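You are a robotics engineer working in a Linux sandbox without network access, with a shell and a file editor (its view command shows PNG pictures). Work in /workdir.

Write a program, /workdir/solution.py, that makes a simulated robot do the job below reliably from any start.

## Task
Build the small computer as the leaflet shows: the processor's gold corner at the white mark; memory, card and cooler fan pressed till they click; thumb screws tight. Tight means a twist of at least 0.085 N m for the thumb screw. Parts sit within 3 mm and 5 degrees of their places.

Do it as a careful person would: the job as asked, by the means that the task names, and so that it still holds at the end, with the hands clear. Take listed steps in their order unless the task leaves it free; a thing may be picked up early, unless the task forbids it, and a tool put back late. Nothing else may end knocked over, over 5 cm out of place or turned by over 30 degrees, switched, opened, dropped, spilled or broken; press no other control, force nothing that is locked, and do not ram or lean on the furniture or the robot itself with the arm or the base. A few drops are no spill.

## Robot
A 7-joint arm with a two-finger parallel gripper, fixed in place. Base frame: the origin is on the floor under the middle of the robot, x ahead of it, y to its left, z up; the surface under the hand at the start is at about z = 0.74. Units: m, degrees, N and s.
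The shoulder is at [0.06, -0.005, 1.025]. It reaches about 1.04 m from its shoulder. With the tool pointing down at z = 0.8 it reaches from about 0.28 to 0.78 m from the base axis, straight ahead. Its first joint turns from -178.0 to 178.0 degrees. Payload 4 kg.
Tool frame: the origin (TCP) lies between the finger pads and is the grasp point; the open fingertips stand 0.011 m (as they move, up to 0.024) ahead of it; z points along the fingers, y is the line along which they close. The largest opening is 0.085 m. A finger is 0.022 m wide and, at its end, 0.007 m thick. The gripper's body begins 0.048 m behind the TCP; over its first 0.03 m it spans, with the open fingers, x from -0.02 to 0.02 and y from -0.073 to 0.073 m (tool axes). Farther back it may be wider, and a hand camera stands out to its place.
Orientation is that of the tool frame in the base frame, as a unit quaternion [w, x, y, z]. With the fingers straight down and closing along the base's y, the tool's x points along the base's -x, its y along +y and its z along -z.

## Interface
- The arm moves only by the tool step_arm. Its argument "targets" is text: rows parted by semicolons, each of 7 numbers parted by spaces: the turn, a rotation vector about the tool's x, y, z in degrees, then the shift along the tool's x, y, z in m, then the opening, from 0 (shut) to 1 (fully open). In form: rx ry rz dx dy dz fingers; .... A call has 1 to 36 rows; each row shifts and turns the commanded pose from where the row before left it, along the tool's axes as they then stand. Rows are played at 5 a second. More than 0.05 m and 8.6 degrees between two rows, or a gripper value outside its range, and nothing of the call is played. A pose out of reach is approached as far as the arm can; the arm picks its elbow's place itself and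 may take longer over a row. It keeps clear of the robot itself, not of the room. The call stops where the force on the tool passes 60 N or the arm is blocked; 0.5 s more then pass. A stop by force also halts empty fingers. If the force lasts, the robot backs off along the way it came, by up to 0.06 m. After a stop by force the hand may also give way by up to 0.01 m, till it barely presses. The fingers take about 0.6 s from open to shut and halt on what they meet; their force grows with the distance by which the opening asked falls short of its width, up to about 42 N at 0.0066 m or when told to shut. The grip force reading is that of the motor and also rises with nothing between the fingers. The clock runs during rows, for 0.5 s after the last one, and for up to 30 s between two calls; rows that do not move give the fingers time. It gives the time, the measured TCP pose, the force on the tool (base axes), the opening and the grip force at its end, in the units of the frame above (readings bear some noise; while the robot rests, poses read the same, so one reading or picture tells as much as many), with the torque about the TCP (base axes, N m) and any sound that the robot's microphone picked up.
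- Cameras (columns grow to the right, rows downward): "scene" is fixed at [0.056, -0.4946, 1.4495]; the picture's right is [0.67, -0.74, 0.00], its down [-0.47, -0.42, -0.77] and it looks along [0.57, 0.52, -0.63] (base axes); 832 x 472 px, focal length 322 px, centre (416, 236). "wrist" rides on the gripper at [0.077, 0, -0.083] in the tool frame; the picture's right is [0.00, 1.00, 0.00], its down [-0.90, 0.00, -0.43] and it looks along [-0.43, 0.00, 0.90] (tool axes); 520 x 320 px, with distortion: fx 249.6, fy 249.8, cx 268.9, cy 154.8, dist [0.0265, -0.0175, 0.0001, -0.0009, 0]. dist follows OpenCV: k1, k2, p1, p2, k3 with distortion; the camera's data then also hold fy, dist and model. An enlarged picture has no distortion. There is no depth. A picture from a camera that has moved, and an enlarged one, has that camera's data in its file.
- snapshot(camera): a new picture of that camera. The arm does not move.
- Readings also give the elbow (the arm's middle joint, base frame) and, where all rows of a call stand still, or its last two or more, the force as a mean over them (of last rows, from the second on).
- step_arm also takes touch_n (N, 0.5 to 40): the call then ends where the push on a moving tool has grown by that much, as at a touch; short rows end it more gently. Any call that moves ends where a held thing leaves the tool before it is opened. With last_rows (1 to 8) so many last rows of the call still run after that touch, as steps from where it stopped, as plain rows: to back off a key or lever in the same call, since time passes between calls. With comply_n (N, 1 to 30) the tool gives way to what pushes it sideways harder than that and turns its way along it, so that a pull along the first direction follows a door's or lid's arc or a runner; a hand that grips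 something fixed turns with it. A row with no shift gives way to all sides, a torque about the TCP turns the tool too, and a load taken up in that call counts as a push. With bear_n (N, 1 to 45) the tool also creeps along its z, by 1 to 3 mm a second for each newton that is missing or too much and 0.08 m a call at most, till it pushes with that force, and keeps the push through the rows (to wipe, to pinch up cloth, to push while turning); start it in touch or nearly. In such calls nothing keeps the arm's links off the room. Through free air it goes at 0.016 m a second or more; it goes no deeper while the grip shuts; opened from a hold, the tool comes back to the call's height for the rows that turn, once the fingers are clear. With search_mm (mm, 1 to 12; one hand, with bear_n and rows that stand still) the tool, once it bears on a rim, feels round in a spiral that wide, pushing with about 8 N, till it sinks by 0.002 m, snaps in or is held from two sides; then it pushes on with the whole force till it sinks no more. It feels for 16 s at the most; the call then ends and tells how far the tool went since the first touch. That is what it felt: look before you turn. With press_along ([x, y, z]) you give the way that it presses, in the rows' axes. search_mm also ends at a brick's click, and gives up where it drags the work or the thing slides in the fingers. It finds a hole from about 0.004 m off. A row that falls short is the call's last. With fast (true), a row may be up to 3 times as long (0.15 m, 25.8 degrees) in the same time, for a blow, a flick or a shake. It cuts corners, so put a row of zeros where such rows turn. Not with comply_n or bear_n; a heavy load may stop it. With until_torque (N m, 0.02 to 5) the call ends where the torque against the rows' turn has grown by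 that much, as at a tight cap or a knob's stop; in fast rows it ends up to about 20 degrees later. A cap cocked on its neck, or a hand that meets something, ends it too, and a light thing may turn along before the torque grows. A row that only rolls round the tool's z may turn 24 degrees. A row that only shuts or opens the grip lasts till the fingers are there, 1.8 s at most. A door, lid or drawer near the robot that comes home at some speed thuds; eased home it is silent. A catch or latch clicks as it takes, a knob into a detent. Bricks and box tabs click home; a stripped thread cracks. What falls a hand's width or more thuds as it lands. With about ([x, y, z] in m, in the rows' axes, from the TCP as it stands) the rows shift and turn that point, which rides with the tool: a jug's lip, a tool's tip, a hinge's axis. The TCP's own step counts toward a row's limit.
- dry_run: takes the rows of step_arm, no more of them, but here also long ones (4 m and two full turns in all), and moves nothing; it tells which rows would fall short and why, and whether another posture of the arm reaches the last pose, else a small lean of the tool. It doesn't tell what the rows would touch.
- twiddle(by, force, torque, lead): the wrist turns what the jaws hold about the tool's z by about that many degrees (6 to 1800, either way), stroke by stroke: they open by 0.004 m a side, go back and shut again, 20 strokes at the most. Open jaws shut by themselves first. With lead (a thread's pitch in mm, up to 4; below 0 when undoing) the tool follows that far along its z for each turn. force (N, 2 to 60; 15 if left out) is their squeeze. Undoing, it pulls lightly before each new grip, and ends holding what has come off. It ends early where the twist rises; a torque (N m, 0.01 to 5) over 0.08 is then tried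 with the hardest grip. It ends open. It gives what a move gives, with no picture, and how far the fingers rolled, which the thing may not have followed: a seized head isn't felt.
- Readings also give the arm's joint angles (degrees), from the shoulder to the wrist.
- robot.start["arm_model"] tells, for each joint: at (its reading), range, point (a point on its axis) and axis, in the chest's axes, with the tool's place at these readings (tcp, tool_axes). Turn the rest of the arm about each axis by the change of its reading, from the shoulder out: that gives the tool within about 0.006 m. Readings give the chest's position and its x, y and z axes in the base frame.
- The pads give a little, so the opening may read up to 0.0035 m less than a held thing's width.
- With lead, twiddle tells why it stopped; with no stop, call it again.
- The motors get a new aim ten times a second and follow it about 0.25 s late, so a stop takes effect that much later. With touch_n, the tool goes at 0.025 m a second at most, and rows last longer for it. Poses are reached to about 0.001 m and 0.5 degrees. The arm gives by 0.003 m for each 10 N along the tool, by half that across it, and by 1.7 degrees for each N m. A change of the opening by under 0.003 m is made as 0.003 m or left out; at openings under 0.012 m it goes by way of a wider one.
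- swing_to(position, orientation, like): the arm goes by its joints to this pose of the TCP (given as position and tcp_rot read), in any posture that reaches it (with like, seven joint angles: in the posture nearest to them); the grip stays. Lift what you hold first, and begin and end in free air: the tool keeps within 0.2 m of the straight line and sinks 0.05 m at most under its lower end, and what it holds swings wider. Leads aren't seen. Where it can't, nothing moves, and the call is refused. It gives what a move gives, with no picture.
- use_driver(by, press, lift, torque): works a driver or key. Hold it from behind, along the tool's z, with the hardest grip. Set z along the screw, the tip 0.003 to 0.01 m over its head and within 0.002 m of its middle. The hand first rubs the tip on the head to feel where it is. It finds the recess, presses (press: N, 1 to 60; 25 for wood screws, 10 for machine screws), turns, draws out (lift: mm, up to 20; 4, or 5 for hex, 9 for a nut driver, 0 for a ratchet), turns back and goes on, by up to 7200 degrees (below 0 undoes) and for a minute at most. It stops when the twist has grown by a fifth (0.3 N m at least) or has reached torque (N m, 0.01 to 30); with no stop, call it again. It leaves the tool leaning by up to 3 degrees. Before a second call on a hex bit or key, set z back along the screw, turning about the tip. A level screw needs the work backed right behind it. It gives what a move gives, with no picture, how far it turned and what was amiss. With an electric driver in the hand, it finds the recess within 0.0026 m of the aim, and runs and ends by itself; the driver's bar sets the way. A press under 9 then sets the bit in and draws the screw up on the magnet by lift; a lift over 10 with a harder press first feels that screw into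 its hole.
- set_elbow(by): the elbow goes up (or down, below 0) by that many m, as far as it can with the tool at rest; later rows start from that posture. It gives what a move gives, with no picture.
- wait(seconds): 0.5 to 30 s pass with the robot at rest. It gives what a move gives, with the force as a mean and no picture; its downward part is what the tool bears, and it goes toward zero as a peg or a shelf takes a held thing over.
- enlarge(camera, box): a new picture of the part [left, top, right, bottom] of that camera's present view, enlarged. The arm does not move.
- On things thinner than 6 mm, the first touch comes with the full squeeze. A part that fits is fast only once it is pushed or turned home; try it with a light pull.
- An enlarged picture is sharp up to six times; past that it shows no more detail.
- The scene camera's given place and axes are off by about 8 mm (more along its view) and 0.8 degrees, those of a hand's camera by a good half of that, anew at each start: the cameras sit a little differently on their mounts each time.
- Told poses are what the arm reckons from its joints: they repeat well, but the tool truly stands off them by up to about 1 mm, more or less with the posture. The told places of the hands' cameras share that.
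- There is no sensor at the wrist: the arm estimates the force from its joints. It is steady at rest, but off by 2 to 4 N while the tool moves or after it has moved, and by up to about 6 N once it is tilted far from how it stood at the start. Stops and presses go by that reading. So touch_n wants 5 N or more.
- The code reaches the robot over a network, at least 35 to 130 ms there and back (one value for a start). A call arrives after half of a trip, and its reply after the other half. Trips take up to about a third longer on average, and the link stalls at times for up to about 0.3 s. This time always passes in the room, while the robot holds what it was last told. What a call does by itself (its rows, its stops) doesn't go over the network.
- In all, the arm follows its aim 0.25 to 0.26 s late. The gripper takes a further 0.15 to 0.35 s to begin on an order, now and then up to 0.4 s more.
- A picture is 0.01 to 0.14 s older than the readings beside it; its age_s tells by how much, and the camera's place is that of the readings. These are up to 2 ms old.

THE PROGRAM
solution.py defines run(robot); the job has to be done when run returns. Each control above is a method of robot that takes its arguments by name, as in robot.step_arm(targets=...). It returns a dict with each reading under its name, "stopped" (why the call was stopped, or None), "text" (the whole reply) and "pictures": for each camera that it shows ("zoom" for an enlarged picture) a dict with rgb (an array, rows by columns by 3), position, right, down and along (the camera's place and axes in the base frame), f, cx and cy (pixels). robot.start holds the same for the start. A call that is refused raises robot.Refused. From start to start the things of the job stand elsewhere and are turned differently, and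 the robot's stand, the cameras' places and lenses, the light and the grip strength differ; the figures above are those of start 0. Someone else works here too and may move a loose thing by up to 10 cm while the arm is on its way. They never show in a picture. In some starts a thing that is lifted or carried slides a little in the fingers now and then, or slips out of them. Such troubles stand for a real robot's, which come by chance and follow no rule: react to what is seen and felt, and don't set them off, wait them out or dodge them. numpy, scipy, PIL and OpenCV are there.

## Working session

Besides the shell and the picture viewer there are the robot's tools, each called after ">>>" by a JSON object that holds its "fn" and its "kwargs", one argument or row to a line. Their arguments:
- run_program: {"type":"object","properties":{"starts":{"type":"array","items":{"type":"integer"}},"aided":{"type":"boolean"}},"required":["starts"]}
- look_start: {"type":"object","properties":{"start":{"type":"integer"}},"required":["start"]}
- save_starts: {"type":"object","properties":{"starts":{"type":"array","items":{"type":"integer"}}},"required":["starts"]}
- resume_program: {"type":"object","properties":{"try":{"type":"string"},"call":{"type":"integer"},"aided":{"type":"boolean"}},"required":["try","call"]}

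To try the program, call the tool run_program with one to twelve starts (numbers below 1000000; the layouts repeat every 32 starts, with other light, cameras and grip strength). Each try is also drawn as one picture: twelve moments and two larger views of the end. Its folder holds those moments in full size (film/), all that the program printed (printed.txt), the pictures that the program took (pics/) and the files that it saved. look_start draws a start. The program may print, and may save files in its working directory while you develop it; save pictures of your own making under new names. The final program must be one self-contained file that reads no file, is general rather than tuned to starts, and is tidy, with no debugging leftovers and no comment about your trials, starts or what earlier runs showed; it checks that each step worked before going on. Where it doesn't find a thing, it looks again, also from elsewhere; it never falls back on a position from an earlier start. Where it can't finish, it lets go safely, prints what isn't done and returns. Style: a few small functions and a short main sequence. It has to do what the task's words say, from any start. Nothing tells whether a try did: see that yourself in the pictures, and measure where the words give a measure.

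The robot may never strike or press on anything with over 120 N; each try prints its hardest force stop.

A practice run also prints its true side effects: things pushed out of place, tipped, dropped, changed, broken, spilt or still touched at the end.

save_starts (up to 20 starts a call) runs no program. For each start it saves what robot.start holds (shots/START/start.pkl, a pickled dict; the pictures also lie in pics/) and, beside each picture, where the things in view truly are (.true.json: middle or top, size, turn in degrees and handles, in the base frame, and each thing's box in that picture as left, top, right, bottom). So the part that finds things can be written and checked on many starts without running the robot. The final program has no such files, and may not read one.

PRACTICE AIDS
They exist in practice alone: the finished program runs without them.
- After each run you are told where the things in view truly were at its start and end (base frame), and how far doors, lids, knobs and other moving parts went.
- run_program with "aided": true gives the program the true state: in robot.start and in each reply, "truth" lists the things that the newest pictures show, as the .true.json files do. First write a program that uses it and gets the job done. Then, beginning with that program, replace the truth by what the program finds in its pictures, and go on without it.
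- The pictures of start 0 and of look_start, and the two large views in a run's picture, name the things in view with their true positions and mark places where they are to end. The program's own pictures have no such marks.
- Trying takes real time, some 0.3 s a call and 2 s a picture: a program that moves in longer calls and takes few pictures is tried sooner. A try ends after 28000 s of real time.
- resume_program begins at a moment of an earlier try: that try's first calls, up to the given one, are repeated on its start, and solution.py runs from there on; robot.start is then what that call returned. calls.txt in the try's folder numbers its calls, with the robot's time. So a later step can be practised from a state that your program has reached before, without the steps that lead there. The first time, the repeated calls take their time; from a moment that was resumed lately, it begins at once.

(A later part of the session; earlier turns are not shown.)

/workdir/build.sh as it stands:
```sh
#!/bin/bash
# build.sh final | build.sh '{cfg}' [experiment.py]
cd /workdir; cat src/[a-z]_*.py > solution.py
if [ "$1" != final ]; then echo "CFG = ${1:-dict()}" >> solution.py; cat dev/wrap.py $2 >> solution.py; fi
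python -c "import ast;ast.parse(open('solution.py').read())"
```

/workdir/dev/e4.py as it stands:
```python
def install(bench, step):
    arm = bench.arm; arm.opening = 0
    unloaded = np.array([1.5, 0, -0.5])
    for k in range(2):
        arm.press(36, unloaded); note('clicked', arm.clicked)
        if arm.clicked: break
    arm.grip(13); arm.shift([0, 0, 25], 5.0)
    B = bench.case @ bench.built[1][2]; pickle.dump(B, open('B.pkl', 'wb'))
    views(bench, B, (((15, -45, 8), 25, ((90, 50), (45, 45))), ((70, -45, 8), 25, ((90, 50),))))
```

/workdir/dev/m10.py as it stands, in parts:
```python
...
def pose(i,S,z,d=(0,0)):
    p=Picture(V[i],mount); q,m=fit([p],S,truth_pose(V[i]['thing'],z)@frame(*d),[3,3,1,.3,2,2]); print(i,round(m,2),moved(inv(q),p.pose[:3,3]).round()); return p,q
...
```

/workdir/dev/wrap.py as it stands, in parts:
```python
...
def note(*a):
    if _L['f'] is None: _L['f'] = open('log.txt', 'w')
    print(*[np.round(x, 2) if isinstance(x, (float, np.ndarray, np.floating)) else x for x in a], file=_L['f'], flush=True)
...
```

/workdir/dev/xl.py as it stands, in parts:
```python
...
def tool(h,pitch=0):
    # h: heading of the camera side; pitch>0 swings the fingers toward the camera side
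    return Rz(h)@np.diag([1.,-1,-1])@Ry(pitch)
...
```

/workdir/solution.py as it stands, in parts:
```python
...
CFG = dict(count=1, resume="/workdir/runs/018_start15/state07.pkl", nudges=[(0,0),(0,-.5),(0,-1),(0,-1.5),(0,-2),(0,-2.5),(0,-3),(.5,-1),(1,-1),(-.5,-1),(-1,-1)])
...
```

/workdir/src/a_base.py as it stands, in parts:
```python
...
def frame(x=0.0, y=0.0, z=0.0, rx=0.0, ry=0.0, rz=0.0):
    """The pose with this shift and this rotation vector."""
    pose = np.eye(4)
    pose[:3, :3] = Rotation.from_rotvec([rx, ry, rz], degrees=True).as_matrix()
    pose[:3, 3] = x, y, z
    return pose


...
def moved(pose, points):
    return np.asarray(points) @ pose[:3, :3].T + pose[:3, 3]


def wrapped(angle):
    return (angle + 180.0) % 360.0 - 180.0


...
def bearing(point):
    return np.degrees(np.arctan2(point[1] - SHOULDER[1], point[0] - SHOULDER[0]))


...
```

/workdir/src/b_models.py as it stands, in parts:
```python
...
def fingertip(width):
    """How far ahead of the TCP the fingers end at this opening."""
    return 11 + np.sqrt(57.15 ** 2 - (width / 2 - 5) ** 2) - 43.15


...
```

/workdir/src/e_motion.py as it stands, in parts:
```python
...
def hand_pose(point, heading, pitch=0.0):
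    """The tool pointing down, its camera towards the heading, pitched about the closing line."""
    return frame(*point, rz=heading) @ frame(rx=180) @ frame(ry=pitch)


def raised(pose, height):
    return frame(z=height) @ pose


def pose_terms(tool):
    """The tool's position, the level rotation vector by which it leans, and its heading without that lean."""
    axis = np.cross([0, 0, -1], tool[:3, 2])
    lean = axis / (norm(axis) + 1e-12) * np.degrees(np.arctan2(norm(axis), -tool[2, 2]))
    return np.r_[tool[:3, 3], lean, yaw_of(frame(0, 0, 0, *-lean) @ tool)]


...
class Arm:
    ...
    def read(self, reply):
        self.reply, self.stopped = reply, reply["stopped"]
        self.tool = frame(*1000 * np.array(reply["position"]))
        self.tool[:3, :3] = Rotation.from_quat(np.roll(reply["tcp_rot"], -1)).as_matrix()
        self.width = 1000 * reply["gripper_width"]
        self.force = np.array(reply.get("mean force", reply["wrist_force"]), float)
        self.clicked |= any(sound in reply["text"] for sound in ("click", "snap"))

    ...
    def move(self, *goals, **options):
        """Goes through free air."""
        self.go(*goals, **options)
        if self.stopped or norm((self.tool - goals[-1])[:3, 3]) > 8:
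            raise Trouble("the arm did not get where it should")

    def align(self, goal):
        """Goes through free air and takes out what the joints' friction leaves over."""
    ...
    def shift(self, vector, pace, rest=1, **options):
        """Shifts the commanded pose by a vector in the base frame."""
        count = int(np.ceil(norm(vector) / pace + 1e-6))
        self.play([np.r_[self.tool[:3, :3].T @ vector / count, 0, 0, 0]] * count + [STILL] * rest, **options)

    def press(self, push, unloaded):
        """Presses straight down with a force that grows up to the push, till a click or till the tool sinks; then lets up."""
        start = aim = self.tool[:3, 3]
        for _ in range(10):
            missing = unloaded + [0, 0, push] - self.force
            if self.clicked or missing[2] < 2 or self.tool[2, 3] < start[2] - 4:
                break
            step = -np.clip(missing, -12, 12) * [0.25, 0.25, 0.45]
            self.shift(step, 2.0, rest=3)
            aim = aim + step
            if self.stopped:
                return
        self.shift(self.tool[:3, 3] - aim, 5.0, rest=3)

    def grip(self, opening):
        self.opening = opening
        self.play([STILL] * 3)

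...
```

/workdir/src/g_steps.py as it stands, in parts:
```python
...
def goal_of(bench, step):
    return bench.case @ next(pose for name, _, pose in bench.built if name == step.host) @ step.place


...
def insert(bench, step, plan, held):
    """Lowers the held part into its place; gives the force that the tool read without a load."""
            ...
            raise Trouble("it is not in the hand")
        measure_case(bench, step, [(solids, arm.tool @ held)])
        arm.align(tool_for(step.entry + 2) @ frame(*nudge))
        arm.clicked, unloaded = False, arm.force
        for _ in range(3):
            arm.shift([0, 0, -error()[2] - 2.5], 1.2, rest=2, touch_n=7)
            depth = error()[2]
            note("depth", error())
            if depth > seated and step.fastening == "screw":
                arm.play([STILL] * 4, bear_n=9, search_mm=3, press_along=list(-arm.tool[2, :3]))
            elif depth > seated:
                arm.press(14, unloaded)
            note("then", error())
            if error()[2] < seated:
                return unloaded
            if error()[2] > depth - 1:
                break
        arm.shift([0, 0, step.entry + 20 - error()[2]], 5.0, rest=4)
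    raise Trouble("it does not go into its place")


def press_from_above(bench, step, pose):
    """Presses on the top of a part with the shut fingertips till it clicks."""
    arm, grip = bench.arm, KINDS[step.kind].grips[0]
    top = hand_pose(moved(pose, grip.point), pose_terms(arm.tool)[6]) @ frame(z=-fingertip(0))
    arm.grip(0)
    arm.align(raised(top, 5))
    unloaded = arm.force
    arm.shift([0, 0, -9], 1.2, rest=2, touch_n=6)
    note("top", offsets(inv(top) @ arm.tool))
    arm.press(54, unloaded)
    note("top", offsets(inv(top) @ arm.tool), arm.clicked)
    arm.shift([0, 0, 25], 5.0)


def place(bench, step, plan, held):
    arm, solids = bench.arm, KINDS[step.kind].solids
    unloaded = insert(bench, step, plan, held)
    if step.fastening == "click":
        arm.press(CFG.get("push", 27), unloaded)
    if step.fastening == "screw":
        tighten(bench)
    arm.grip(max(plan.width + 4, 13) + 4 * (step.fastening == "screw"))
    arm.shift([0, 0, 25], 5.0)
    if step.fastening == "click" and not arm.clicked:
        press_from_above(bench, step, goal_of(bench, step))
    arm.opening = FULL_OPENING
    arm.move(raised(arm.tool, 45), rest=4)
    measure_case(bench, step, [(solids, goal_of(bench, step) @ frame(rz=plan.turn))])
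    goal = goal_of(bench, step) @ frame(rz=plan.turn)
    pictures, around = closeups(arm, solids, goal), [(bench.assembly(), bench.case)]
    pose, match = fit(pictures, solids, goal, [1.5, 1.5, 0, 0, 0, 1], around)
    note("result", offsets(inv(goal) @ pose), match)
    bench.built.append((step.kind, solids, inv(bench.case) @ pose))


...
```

View /workdir/tmp/m.png

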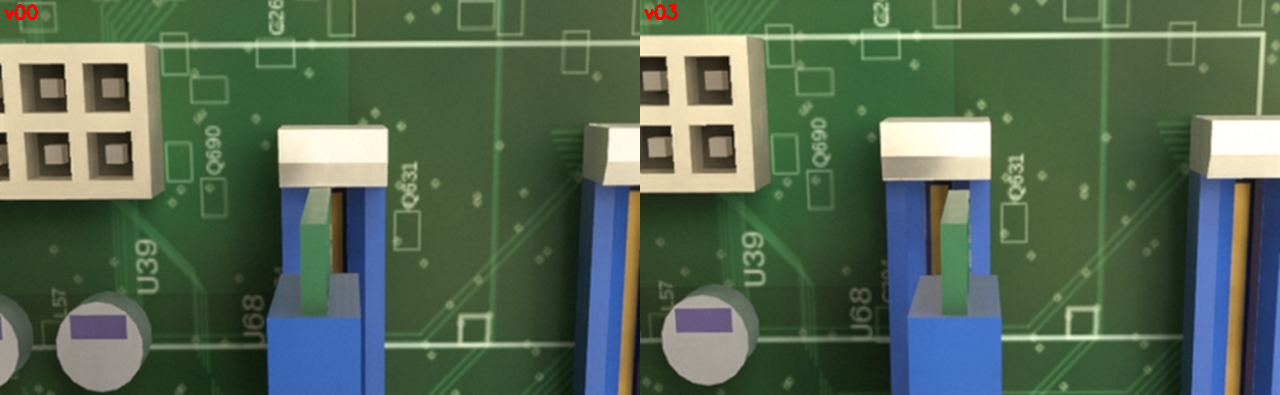

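```bash
cd /workdir
python - <<'EOF'
f='src/e_motion.py'
s=open(f).read()
a=s.index("    def press("); b=s.index("    def grip(")
s=s[:a]+'''    def press(self, push, unloaded, point, target):
        """Presses with a growing force till a click or the push is reached, then lets up.

        The point, given in the tool's frame, is kept over the target, from which the arm's give would drive it outward.
        """
        aim, outward = self.tool[:3, 3], frame(rz=bearing(target))[:3, 0]
        for _ in range(14):
            load = self.force - unloaded
            if self.clicked or load[2] > push - 2 or moved(self.tool, point)[2] < target[2] - 4:
                break
            deeper = 0.45 * min(push - load[2], 5 + load[2] / 3, 12)
            sideways = (0.6 * (target - moved(self.tool, point)) + 0.15 * load) * [1, 1, 0] - 0.12 * deeper * outward
            self.shift(sideways - [0, 0, deeper], 2.0, rest=3)
            aim = aim + sideways - [0, 0, deeper]
            note("      p", (moved(self.tool, point) - target) @ frame(rz=bearing(target))[:3, :3], (self.force - unloaded) @ frame(rz=bearing(target))[:3, :3])
            if self.stopped:
                return
        self.shift(self.tool[:3, 3] - aim, 5.0, rest=3)

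'''+s[b:]
open(f,'w').write(s)
f='src/g_steps.py'
s=open(f).read()
s=s.replace("arm.press(14, unloaded)",'arm.press(CFG.get("push", 30) if step.fastening == "click" else 14, unloaded, held[:3, 3], goal_of(bench, step)[:3, 3])')
s=s.replace('if depth > seated and step.fastening == "screw":','if depth > seated and step.fastening == "screw":').replace("            elif depth > seated:\n",'            elif depth > seated or step.fastening == "click":\n')
s=s.replace('''    if step.fastening == "click":
        arm.press(CFG.get("push", 27), unloaded)
''','').replace("    unloaded = insert(","    insert(").replace("                return unloaded\n","                return\n")
s=s.replace("arm.press(54, unloaded)","arm.press(54, unloaded, [0, 0, fingertip(0)], moved(pose, grip.point))")
s=s.replace("pose_terms(arm.tool)[6]) @ frame(z=-fingertip(0))","heading) @ frame(z=-fingertip(0))").replace("    top = hand_pose(",'''    heading = min((pose_terms(arm.tool)[6] + turn for turn in (90, -90)), key=lambda h: abs(wrapped(h - bearing(pose[:3, 3]))))
    top = hand_pose(''')
s=s.replace("    arm.grip(0)\n    arm.align(raised(top, 5))","    arm.opening = 0\n    arm.move(raised(top, 30))\n    arm.align(raised(top, 5))")
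open(f,'w').write(s)
EOF
./build.sh 'dict(count=3, resume="/workdir/runs/018_start15/state06.pkl", push=25)'
```

```text
(no output)
```

>>> {"fn": "resume_program", "kwargs": {
  "try": "018_start15",
  "call": 196,
  "aided": true
}}

```text
start 15: the program ran to its end; ended at 728 s after 266 calls; force stops 1, the hardest at 60 N; side effects: none; picture: runs/023_start15/film.png
truly, at the start (base frame, m): small mainboard middle [0.177, 0.602, 0.768], turned -33.0 degrees; new processor middle [0.177, 0.384, 0.756], turned -19.0 degrees; small heatsink middle [0.033, 0.502, 0.757], turned 60.0 degrees; slim power unit middle [0.549, 0.271, 0.761], turned 132.0 degrees; twin drive cage middle [0.61, 0.207, 0.763], turned 150.0 degrees; small hard drive middle [0.685, 0.156, 0.78], turned -25.0 degrees; small hard drive middle [0.715, 0.142, 0.78], turned -25.0 degrees; white case fan middle [0.618, 0.066, 0.77], turned -108.0 degrees; thumb screw middle [0.205, 0.294, 0.763], turned -44.0 degrees; thumb screw middle [0.235, 0.265, 0.763], turned -44.0 degrees; thumb screw middle [0.265, 0.236, 0.763], turned -44.0 degrees; cooler fan middle [-0.016, 0.635, 0.747], turned -70.0 degrees; blue memory module middle [0.498, 0.104, 0.76], turned -52.0 degrees; blue memory module middle [0.523, 0.123, 0.76], turned -52.0 degrees; network card middle [0.344, 0.197, 0.769], turned -14.0 degrees; memory stand middle [0.511, 0.114, 0.746], turned -52.0 degrees
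truly, at the end (base frame, m): small mainboard middle [0.357, 0.462, 0.77], turned -45.0 degrees; small heatsink middle [0.379, 0.465, 0.782], turned 135.0 degrees; slim power unit middle [0.549, 0.271, 0.761], turned 132.0 degrees; twin drive cage middle [0.61, 0.207, 0.763], turned 150.0 degrees; small hard drive middle [0.685, 0.156, 0.78], turned -25.0 degrees; small hard drive middle [0.715, 0.142, 0.78], turned -25.0 degrees; white case fan middle [0.618, 0.066, 0.77], turned -108.0 degrees; thumb screw middle [0.205, 0.294, 0.763], turned -44.0 degrees; thumb screw middle [0.235, 0.265, 0.763], turned -44.0 degrees; thumb screw middle [0.265, 0.236, 0.763], turned -44.0 degrees; cooler fan middle [0.379, 0.465, 0.801], turned -135.0 degrees; blue memory module middle [0.334, 0.431, 0.775], turned -45.0 degrees; blue memory module middle [0.318, 0.415, 0.775], turned -45.0 degrees; network card middle [0.34, 0.533, 0.784], turned -45.0 degrees; small computer case middle [0.398, 0.407, 0.775], turned -45.0 degrees; processor rest middle [0.177, 0.385, 0.747], turned -19.0 degrees
```

```bash
cd /workdir && grep -e '^==' -e '^      p' -e '^depth' -e '^then' -e '^top' -e '^result' -e TROUBLE -e 'fit#.*measure' runs/023_start15/log.txt | sed 's/  */ /g;s/cpu.*//' | cut -c1-120 | head -90
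```

```text
== step 6 card after call 197 
 fit#4 measure_held d [-0.13 0.02 -0. -0. 0. -0. ] m 0.47 
 fit#5 measure_held d [ 0.21 -0.05 -1.1 -0. -0.11 -0. ] m 0.52 
 fit#6 measure_case d [ 0.36 -0.07 0.61 0. 0. 0.18] m 0.62 
depth [ 0.57 0.35 1.46 -0.09 -0.23 -0.36]
 p [ 0.46 -0.45 1.36] [-1.26 -0.78 9.08]
 p [ 0.55 -0.31 1.36] [-2.03 -0.98 14.39]
 p [ 0.49 -0.29 1.26] [-2.3 -0.83 20.03]
 p [ 0.6 -0.31 1.26] [-1.98 -1.28 22.2 ]
 p [ 0.65 -0.4 1.16] [-2.25 -1.34 23.71]
then [ 0.29 0.72 1.26 0.06 -0.17 -0.36]
top [ 0.68 0.21 -1.56 0.32 -0.13 0.16]
 p [-0.26 0.26 1.26] [-0.26 1.11 4.61]
 p [0.06 0.81 1.06] [-2.69 1.23 7.77]
 p [0.2 0.63 0.86] [-2.86 1.56 12.01]
 p [-0.69 0.89 0.06] [-3.58 1.37 16.26]
 p [-0.92 1.34 -0.24] [-4.85 1.96 22.65]
 p [-1.89 4.57 -0.74] [-8.98 4.9 31.05]
top [ 3.92 -3.34 0.34 0.11 -0.04 0.16] True
 fit#7 measure_case d [ 0.43 -0.33 -0.66 0. 0. -0.25] m 0.62 
result [ 0.38 0.63 0. -0. 0. -0.07] 0.55
== step 7 memory after call 252 
 fit#12 measure_held d [-0.14 -0.08 0. 0. -0. -0. ] m 0.5 
 fit#13 measure_held d [-0.67 -0.13 3.23 -0. 1.75 -0. ] m 0.6 
 fit#14 measure_case d [-0.24 0.75 0.84 -0. 0. 0.07] m 0.66 
depth [-0.07 0.13 9.08 -0.11 -0.14 0.13]
 p [ 0.02 -0.06 8.88] [ 1.61 -0.53 4.97]
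 p [ 0.34 -0.16 7.68] [-0.21 -1.05 9.71]
 p [ 0.47 -0.05 5.48] [ 0.61 -1.83 12.14]
 p [ 0.71 -0.06 5.18] [ 0.34 -0.21 18.21]
 p [ 0.76 -0.01 4.99] [-0.61 -0.19 21.74]
 p [ 0.69 -0.23 4.99] [-0.32 -0.28 24. ]
then [-0. 0.49 4.98 0.09 -0.31 0.02]
depth [-0.04 0.43 5.08 0.19 -0.27 0.02]
 p [ 0.28 -0.03 5.18] [ 2.64 -0.43 3.18]
 p [ 0.28 -0.03 5.18] [ 0.98 -0.33 8.27]
 p [ 0.42 -0.06 5.18] [-0.75 -0.4 13.7 ]
 p [ 0.57 -0.09 4.98] [-1.48 0.63 21.37]
 p [ 0.57 -0.13 4.88] [-0.97 0.24 23.1 ]
then [-0.04 0.32 5.08 -0.04 0.01 0.13]
 fit#15 measure_held d [-0.11 0.06 0. 0. -0. -0. ] m 0.63 
 fit#16 measure_held d [-0.48 0.06 1.64 0. 1.87 -0. ] m 0.68 
 fit#17 measure_case d [ 0.14 0.7 0.36 -0. 0. 0.1 ] m 0.58 
depth [-0.55 0.94 5.73 0.21 -0.01 -0.08]
 p [0.92 0.2 5.73] [ 1.7 -0.26 4.68]
 p [0.92 0.2 5.63] [ 0.2 -0.25 9.86]
 p [0.98 0.17 5.23] [ 0.27 1.06 15.78]
 p [1.01 0.27 5.23] [-0.47 0.81 22.69]
 p [1.07 0.25 5.14] [-0.09 0.52 24.17]
then [-0.25 0.57 5.23 0.47 -0.03 -0.08]
 fit#18 measure_held d [-0.01 0.02 -0. 0. -0. -0. ] m 0.6 
 fit#19 measure_held d [-0.33 0.06 0.93 0. 2.24 -0. ] m 0.68 
 fit#20 measure_case d [-0.55 0.03 0.27 -0. 0. -0.03] m 0.58 
depth [ 0.4 0.71 8.56 -0.06 -0.25 0.06]
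 p [ 0.47 -0.5 7.96] [0.8 0.91 5.33]
 p [ 0.44 -0.58 7.16] [0.64 0.6 8.81]
 p [ 0.27 -0.69 4.66] [ 0.11 0.61 11.48]
 p [ 0.31 -0.59 4.36] [-0.27 -1.01 17. ]
 p [ 0.49 -0.28 4.17] [-1.23 -1.56 21.6 ]
 p [ 0.54 -0.3 4.07] [-1.44 -1.76 24.76]
then [ 0.37 0.04 4.26 0.26 -0.12 0.06]
depth [ 0.27 0.05 4.26 0.36 -0.08 0.06]
 p [-0.24 -0.26 4.36] [ 1.03 -0.33 3.81]
 p [-0.18 -0.34 4.36] [-0.84 -0.38 9.19]
 p [-0.13 -0.37 4.36] [-1.74 -0.69 15.74]
 p [ 0.13 -0.34 4.06] [-3.72 -0.91 22.59]
 p [ 0.08 -0.29 4.06] [-3.3 -1.1 24.18]
then [ 0.24 -0.16 4.46 0.27 0.14 0.06]
 fit#21 measure_held d [-0.04 -0.04 -0. -0. 0. -0. ] m 0.57 
 fit#22 measure_held d [-0.37 -0.02 1.13 -0. 1.45 -0. ] m 0.62 
 fit#23 measure_case d [ 0.68 -0.25 -0.47 -0. 0. -0.12] m 0.6 
depth [-0.67 0.84 8.73 -0.02 -0.36 -0.29]
 p [0.89 0.25 8.03] [1.23 1.07 5.49]
 p [0.84 0.29 7.63] [ 0.91 1.22 10.17]
 p [0.71 0.29 5.33] [ 1.32 1. 11.23]
 p [0.84 0.27 5.13] [-0.57 0.71 18.4 ]
 p [0.81 0.23 5.03] [-0.73 0.33 23.22]
then [-0.58 0.65 5.13 0.02 0.15 -0.29]
depth [-0.41 0.58 5.13 0.11 -0.06 -0.29]
 p [0.61 0.28 5.13] [2.43 0.8 3.36]
 p [0.56 0.37 5.13] [0.85 0.74 8.71]
 p [0.74 0.4 5.13] [ 0.42 0.34 13.5 ]
 p [0.7 0.3 5.03] [-0.13 0.85 21.86]
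 p [0.76 0.22 5.03] [-0.82 0.71 23.92]
then [-0.25 0.39 5.13 -0.04 0. -0.19]
 fit#24 measure_held d [ 0.02 0.08 -0. -0. 0. -0. ] m 0.61 
 fit#25 measure_held d [-0.2 0.08 0.49 -0. 1.6 -0. ] m 0.66 
 fit#26 measure_case d [-0.23 -0.08 0.23 -0. 0. -0.01] m 0.59 
depth [-0.23 -0.65 8.7 0.08 0.3 0.18]
 p [-0.45 0.39 8.4 ] [-0.2 0.5 5.11]
```

```bash
cd /workdir; ls; ls runs | tail -8; wc -l src/*.py; cat build.sh
```

```text
build.sh
dev
pics
runs
shots
solution.py
src
start0
tmp
018_start2
018_start5
018_start7
019_start15
020_start15
021_start15
022_start15
023_start15
  100 src/a_base.py
  150 src/b_models.py
  170 src/c_vision.py
  114 src/d_detect.py
  161 src/e_motion.py
  168 src/f_bench.py
  233 src/g_steps.py
 1096 total
#!/bin/bash
# build.sh final | build.sh '{cfg}' [experiment.py]
cd /workdir; cat src/[a-z]_*.py > solution.py
if [ "$1" != final ]; then echo "CFG = ${1:-dict()}" >> solution.py; cat dev/wrap.py $2 >> solution.py; fi
python -c "import ast;ast.parse(open('solution.py').read())"
```

```bash
cd /workdir; cat src/g_steps.py
```

```text
# ---------------------------------------------------------------- picking and placing

Plan = namedtuple("Plan", "hold width opening turn")


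def clearance(widths, tool, things):
    """The gap between the hand, at each of these openings, and the things."""
    solids = CAMERAS + [solid for width in widths for solid in hand(width)]
    near = [solid for others, pose in things for solid in placed(others, inv(tool) @ pose)
            if distance(np.array([[0, 0, z] for z in (0, -80, -160)]), [solid]) < 120]
    return min(distance(edge_points(solids), near), distance(corners(near), solids) if near else np.inf)


def holds(kind):
    """All ways to hold a part, as (cost, the tool in the part's frame, width)."""
    for grip in kind.grips:
        for heading, depth, slide, pitch in product(grip.headings, grip.depths, range(-grip.slide, grip.slide + 1, 10),
                                                    range(-grip.pitch, grip.pitch + 1, 5)):
            lean = np.radians(pitch)
            middle = [slide + (depth / 2) * np.tan(lean), 0, 11 * abs(np.sin(lean)) - depth]
            tool = frame(*grip.point, rz=heading) @ hand_pose(middle, 0, pitch) @ frame(z=-fingertip(grip.width))
            yield abs(pitch) / 8 + (slide / 15) ** 2 + (grip.depths[0] - depth) / 4, tool, grip.width


def plan_grip(bench, kind, pose, others, goal):
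    """The plainest hold that the arm can reach, with room for the hand, both at the part and at its goal."""
    options = []
    for (cost, hold, width), turn in product(holds(kind), range(0, 360, 360 // kind.symmetry)):
        tools = pose @ hold, goal @ frame(rz=turn) @ hold
        if all(reachable(raised(tool, height)) for tool in tools for height in (0, 105)):
            options.append((cost + sum((wrist_roll(tool) / 130) ** 4 for tool in tools), len(options), hold, width, turn, tools))
    table, best = (TABLE_TOP, frame()), (-np.inf, None)
    for cost, _, hold, width, turn, tools in sorted(options):
        if -cost < best[0]:
            break
        for spare in (12, 5):
            opening = max(width + spare, 13)
            gap = clearance((width, opening), tools[0], [table, *others])
            if gap > 0.5:
                gap = min(gap, 1.5 + clearance((width, max(width + 4, 13)), tools[1], bench.things()[:2]))
            merit = -cost - 2 * max(3 - gap, 0) - (spare < 12)
            if gap > 0.5 and merit > best[0]:
                best = merit, Plan(hold, width, opening, turn)
    if best[1] is None:
        raise Trouble("there is no way to take hold of it")
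    return best[1]


def goal_of(bench, step):
    return bench.case @ next(pose for name, _, pose in bench.built if name == step.host) @ step.place


def approach(bench, lot, seat, plan):
    """Hovers over a part and measures it from there."""
    arm, pose = bench.arm, lot.pose @ seat
    tool = pose @ plan.hold
    arm.opening = plan.opening + 20
    bench.travel(raised(tool, max(45, TABLE_Z + 105 - tool[2, 3])), rest=4)
    picture = arm.look(corners(lot.kind.solids, pose), 12)
    picture.blockers += bench.things(but=lot)
    pose, match = fit([picture], lot.kind.solids, pose, [3, 3, 0.3, 0, 0, 2 * (lot.kind.symmetry < 12)], [(lot.solids(but=seat), lot.pose)])
    if match < 0.35:
        lot.pose = None
        raise Trouble("it is not where it was")
    return pose


def pick(bench, step):
    """Takes the next part of the step's kind; gives the plan and the part's pose in the hand."""
    arm, lot = bench.arm, locate(bench, step.kind)
    seat = min(lot.seats, key=lambda seat: norm((lot.pose @ seat)[:3, 3] - SHOULDER))
    others = [*bench.things(but=lot), (lot.solids(but=seat), lot.pose)]
    plan = plan_grip(bench, lot.kind, lot.pose @ seat, others, goal_of(bench, step))
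    tool = approach(bench, lot, seat, plan) @ plan.hold
    thin = step.kind == "processor"
    arm.opening = plan.width + 3.6 if thin else plan.opening
    arm.move(raised(tool, arm.tool[2, 3] - tool[2, 3] - 10))
    arm.go(raised(tool, 4), pace=5.0, touch_n=8)
    if arm.stopped:
        raise Trouble("the fingers met something")
    arm.align(raised(tool, 4 * thin))
    if thin:
        arm.shift([0, 0, -8], 0.8, touch_n=5)
    note("felt", offsets(inv(tool) @ arm.tool))
    held = inv(plan.hold @ frame(*offsets(inv(tool) @ arm.tool) * [1, 0, 1, 0, 1, 0]))
    arm.grip(plan.width - 2.2 if thin else 0)
    if abs(arm.width - plan.width + 0.5) > 2.5:
        raise Trouble("the fingers did not close on it")
    arm.shift([0, 0, 25], 4.0)
    lot.seats = [other for other in lot.seats if other is not seat]
    return plan, held


def closeups(arm, solids, pose):
    """A picture of a part as a whole, and one of each of its ends."""
    whole = arm.look(corners(solids, pose), 20)
    points = moved(pose, outline(whole, solids, pose).points)
    rows = whole.pixels(moved(inv(whole.pose), points))[:, 1]
    return [whole, *(arm.look(points[abs(rows - end) <= 0.25 * np.ptp(rows)], 12) for end in (rows.min(), rows.max()))]


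def measure_held(bench, solids, held):
    """The part's pose in the hand; only a clear change counts as a slide between the pads."""
    arm, around = bench.arm, [(bench.assembly(), bench.case)]
    pictures, inside = closeups(arm, solids, arm.tool @ held), placed(solids, held)
    steady, match = fit(pictures, inside, arm.tool, [1.2, 0.6, 0, 0, 0, 0], around)
    slid, better = fit(pictures, inside, arm.tool, [3, 0.6, 4, 0, 4, 0], around)
    if better > match + 0.15:
        steady, match = slid, better
    return inv(arm.tool) @ steady @ held, match


def measure_case(bench, step, blockers=()):
    """Corrects the poses of the case and of the step's host by a picture of what is built round the step's place."""
    picture = bench.arm.look(corners([box(-90, 90, -90, 90, 0, 1, GREY)], goal_of(bench, step)))
    picture.blockers += blockers
    pose, match = fit([picture], bench.assembly(), bench.case, [2, 2, 0.5, 0, 0, 0.4])
    if match > 0.35 and len(outline(picture, bench.assembly(), pose).points) > 150:
        bench.case = pose
    if step.host == "cage":
        index = [name for name, _, _ in bench.built].index(step.host)
        name, solids, pose = bench.built[index]
        pose, match = fit([picture], solids, bench.case @ pose, [1, 1, 0, 0, 0, 0.5])
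        if match > 0.5:
            bench.built[index] = name, solids, inv(bench.case) @ pose


def tighten(bench):
    arm = bench.arm
    for _ in range(6):
        arm.read(arm.robot.twiddle(by=1800, force=15, torque=0.1, lead=1.0))
        if arm.stopped:
            return


def insert(bench, step, plan, held):
    """Lowers the held part into its place; gives the force that the tool read without a load."""
    arm, solids = bench.arm, KINDS[step.kind].solids
    seated = {"screw": 6.0, "click": 4.0}.get(step.fastening, 1.8)

    def tool_for(height):
        return raised(goal_of(bench, step) @ frame(rz=plan.turn) @ inv(held), height)

    def error():
        return offsets(inv(goal_of(bench, step) @ frame(rz=plan.turn)) @ arm.tool @ held)

    bench.travel(tool_for(step.entry + 20), arm.tool[2, 3] - corners(solids, arm.tool @ held)[:, 2].min(), rest=4)
    for nudge in ((0, 0), (0, 0), (0.9, 0), (-0.9, 0), (0, 0.9), (0, -0.9)):
        held, match = measure_held(bench, solids, held)
        if match < 0.25:
            raise Trouble("it is not in the hand")
        measure_case(bench, step, [(solids, arm.tool @ held)])
        arm.align(tool_for(step.entry + 2) @ frame(*nudge))
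        arm.clicked, unloaded = False, arm.force
        for _ in range(3):
            arm.shift([0, 0, -error()[2] - 2.5], 1.2, rest=2, touch_n=7)
            depth = error()[2]
            note("depth", error())
            if depth > seated and step.fastening == "screw":
                arm.play([STILL] * 4, bear_n=9, search_mm=3, press_along=list(-arm.tool[2, :3]))
            elif depth > seated or step.fastening == "click":
                arm.press(CFG.get("push", 30) if step.fastening == "click" else 14, unloaded, held[:3, 3], goal_of(bench, step)[:3, 3])
            note("then", error())
            if error()[2] < seated:
                return
            if error()[2] > depth - 1:
                break
        arm.shift([0, 0, step.entry + 20 - error()[2]], 5.0, rest=4)
    raise Trouble("it does not go into its place")


def press_from_above(bench, step, pose):
    """Presses on the top of a part with the shut fingertips till it clicks."""
    arm, grip = bench.arm, KINDS[step.kind].grips[0]
    heading = min((pose_terms(arm.tool)[6] + turn for turn in (90, -90)), key=lambda h: abs(wrapped(h - bearing(pose[:3, 3]))))
    top = hand_pose(moved(pose, grip.point), heading) @ frame(z=-fingertip(0))
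    arm.opening = 0
    arm.move(raised(top, 30))
    arm.align(raised(top, 5))
    unloaded = arm.force
    arm.shift([0, 0, -9], 1.2, rest=2, touch_n=6)
    note("top", offsets(inv(top) @ arm.tool))
    arm.press(54, unloaded, [0, 0, fingertip(0)], moved(pose, grip.point))
    note("top", offsets(inv(top) @ arm.tool), arm.clicked)
    arm.shift([0, 0, 25], 5.0)


def place(bench, step, plan, held):
    arm, solids = bench.arm, KINDS[step.kind].solids
    insert(bench, step, plan, held)
    if step.fastening == "screw":
        tighten(bench)
    arm.grip(max(plan.width + 4, 13) + 4 * (step.fastening == "screw"))
    arm.shift([0, 0, 25], 5.0)
    if step.fastening == "click" and not arm.clicked:
        press_from_above(bench, step, goal_of(bench, step))
    arm.opening = FULL_OPENING
    arm.move(raised(arm.tool, 45), rest=4)
    measure_case(bench, step, [(solids, goal_of(bench, step) @ frame(rz=plan.turn))])
    goal = goal_of(bench, step) @ frame(rz=plan.turn)
    pictures, around = closeups(arm, solids, goal), [(bench.assembly(), bench.case)]
    pose, match = fit(pictures, solids, goal, [1.5, 1.5, 0, 0, 0, 1], around)
    note("result", offsets(inv(goal) @ pose), match)
    bench.built.append((step.kind, solids, inv(bench.case) @ pose))


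def prepare(robot):
    arm = Arm(robot)
    bench = Bench(arm, calibrate_camera(arm, find_case(arm)))
    survey(bench)
    return bench


def install(bench, step):
    for attempt in range(3):
        try:
            grasp = pick(bench, step)
            break
        except Trouble as trouble:
            note("TROUBLE", trouble)
            if attempt == 2:
                raise
            bench.arm.grip(max(bench.arm.width + 10, 13))
            bench.arm.shift([0, 0, 40], 8.0)
    place(bench, step, *grasp)


def run(robot):
    bench = prepare(robot)
    for step in STEPS:
        install(bench, step)
```

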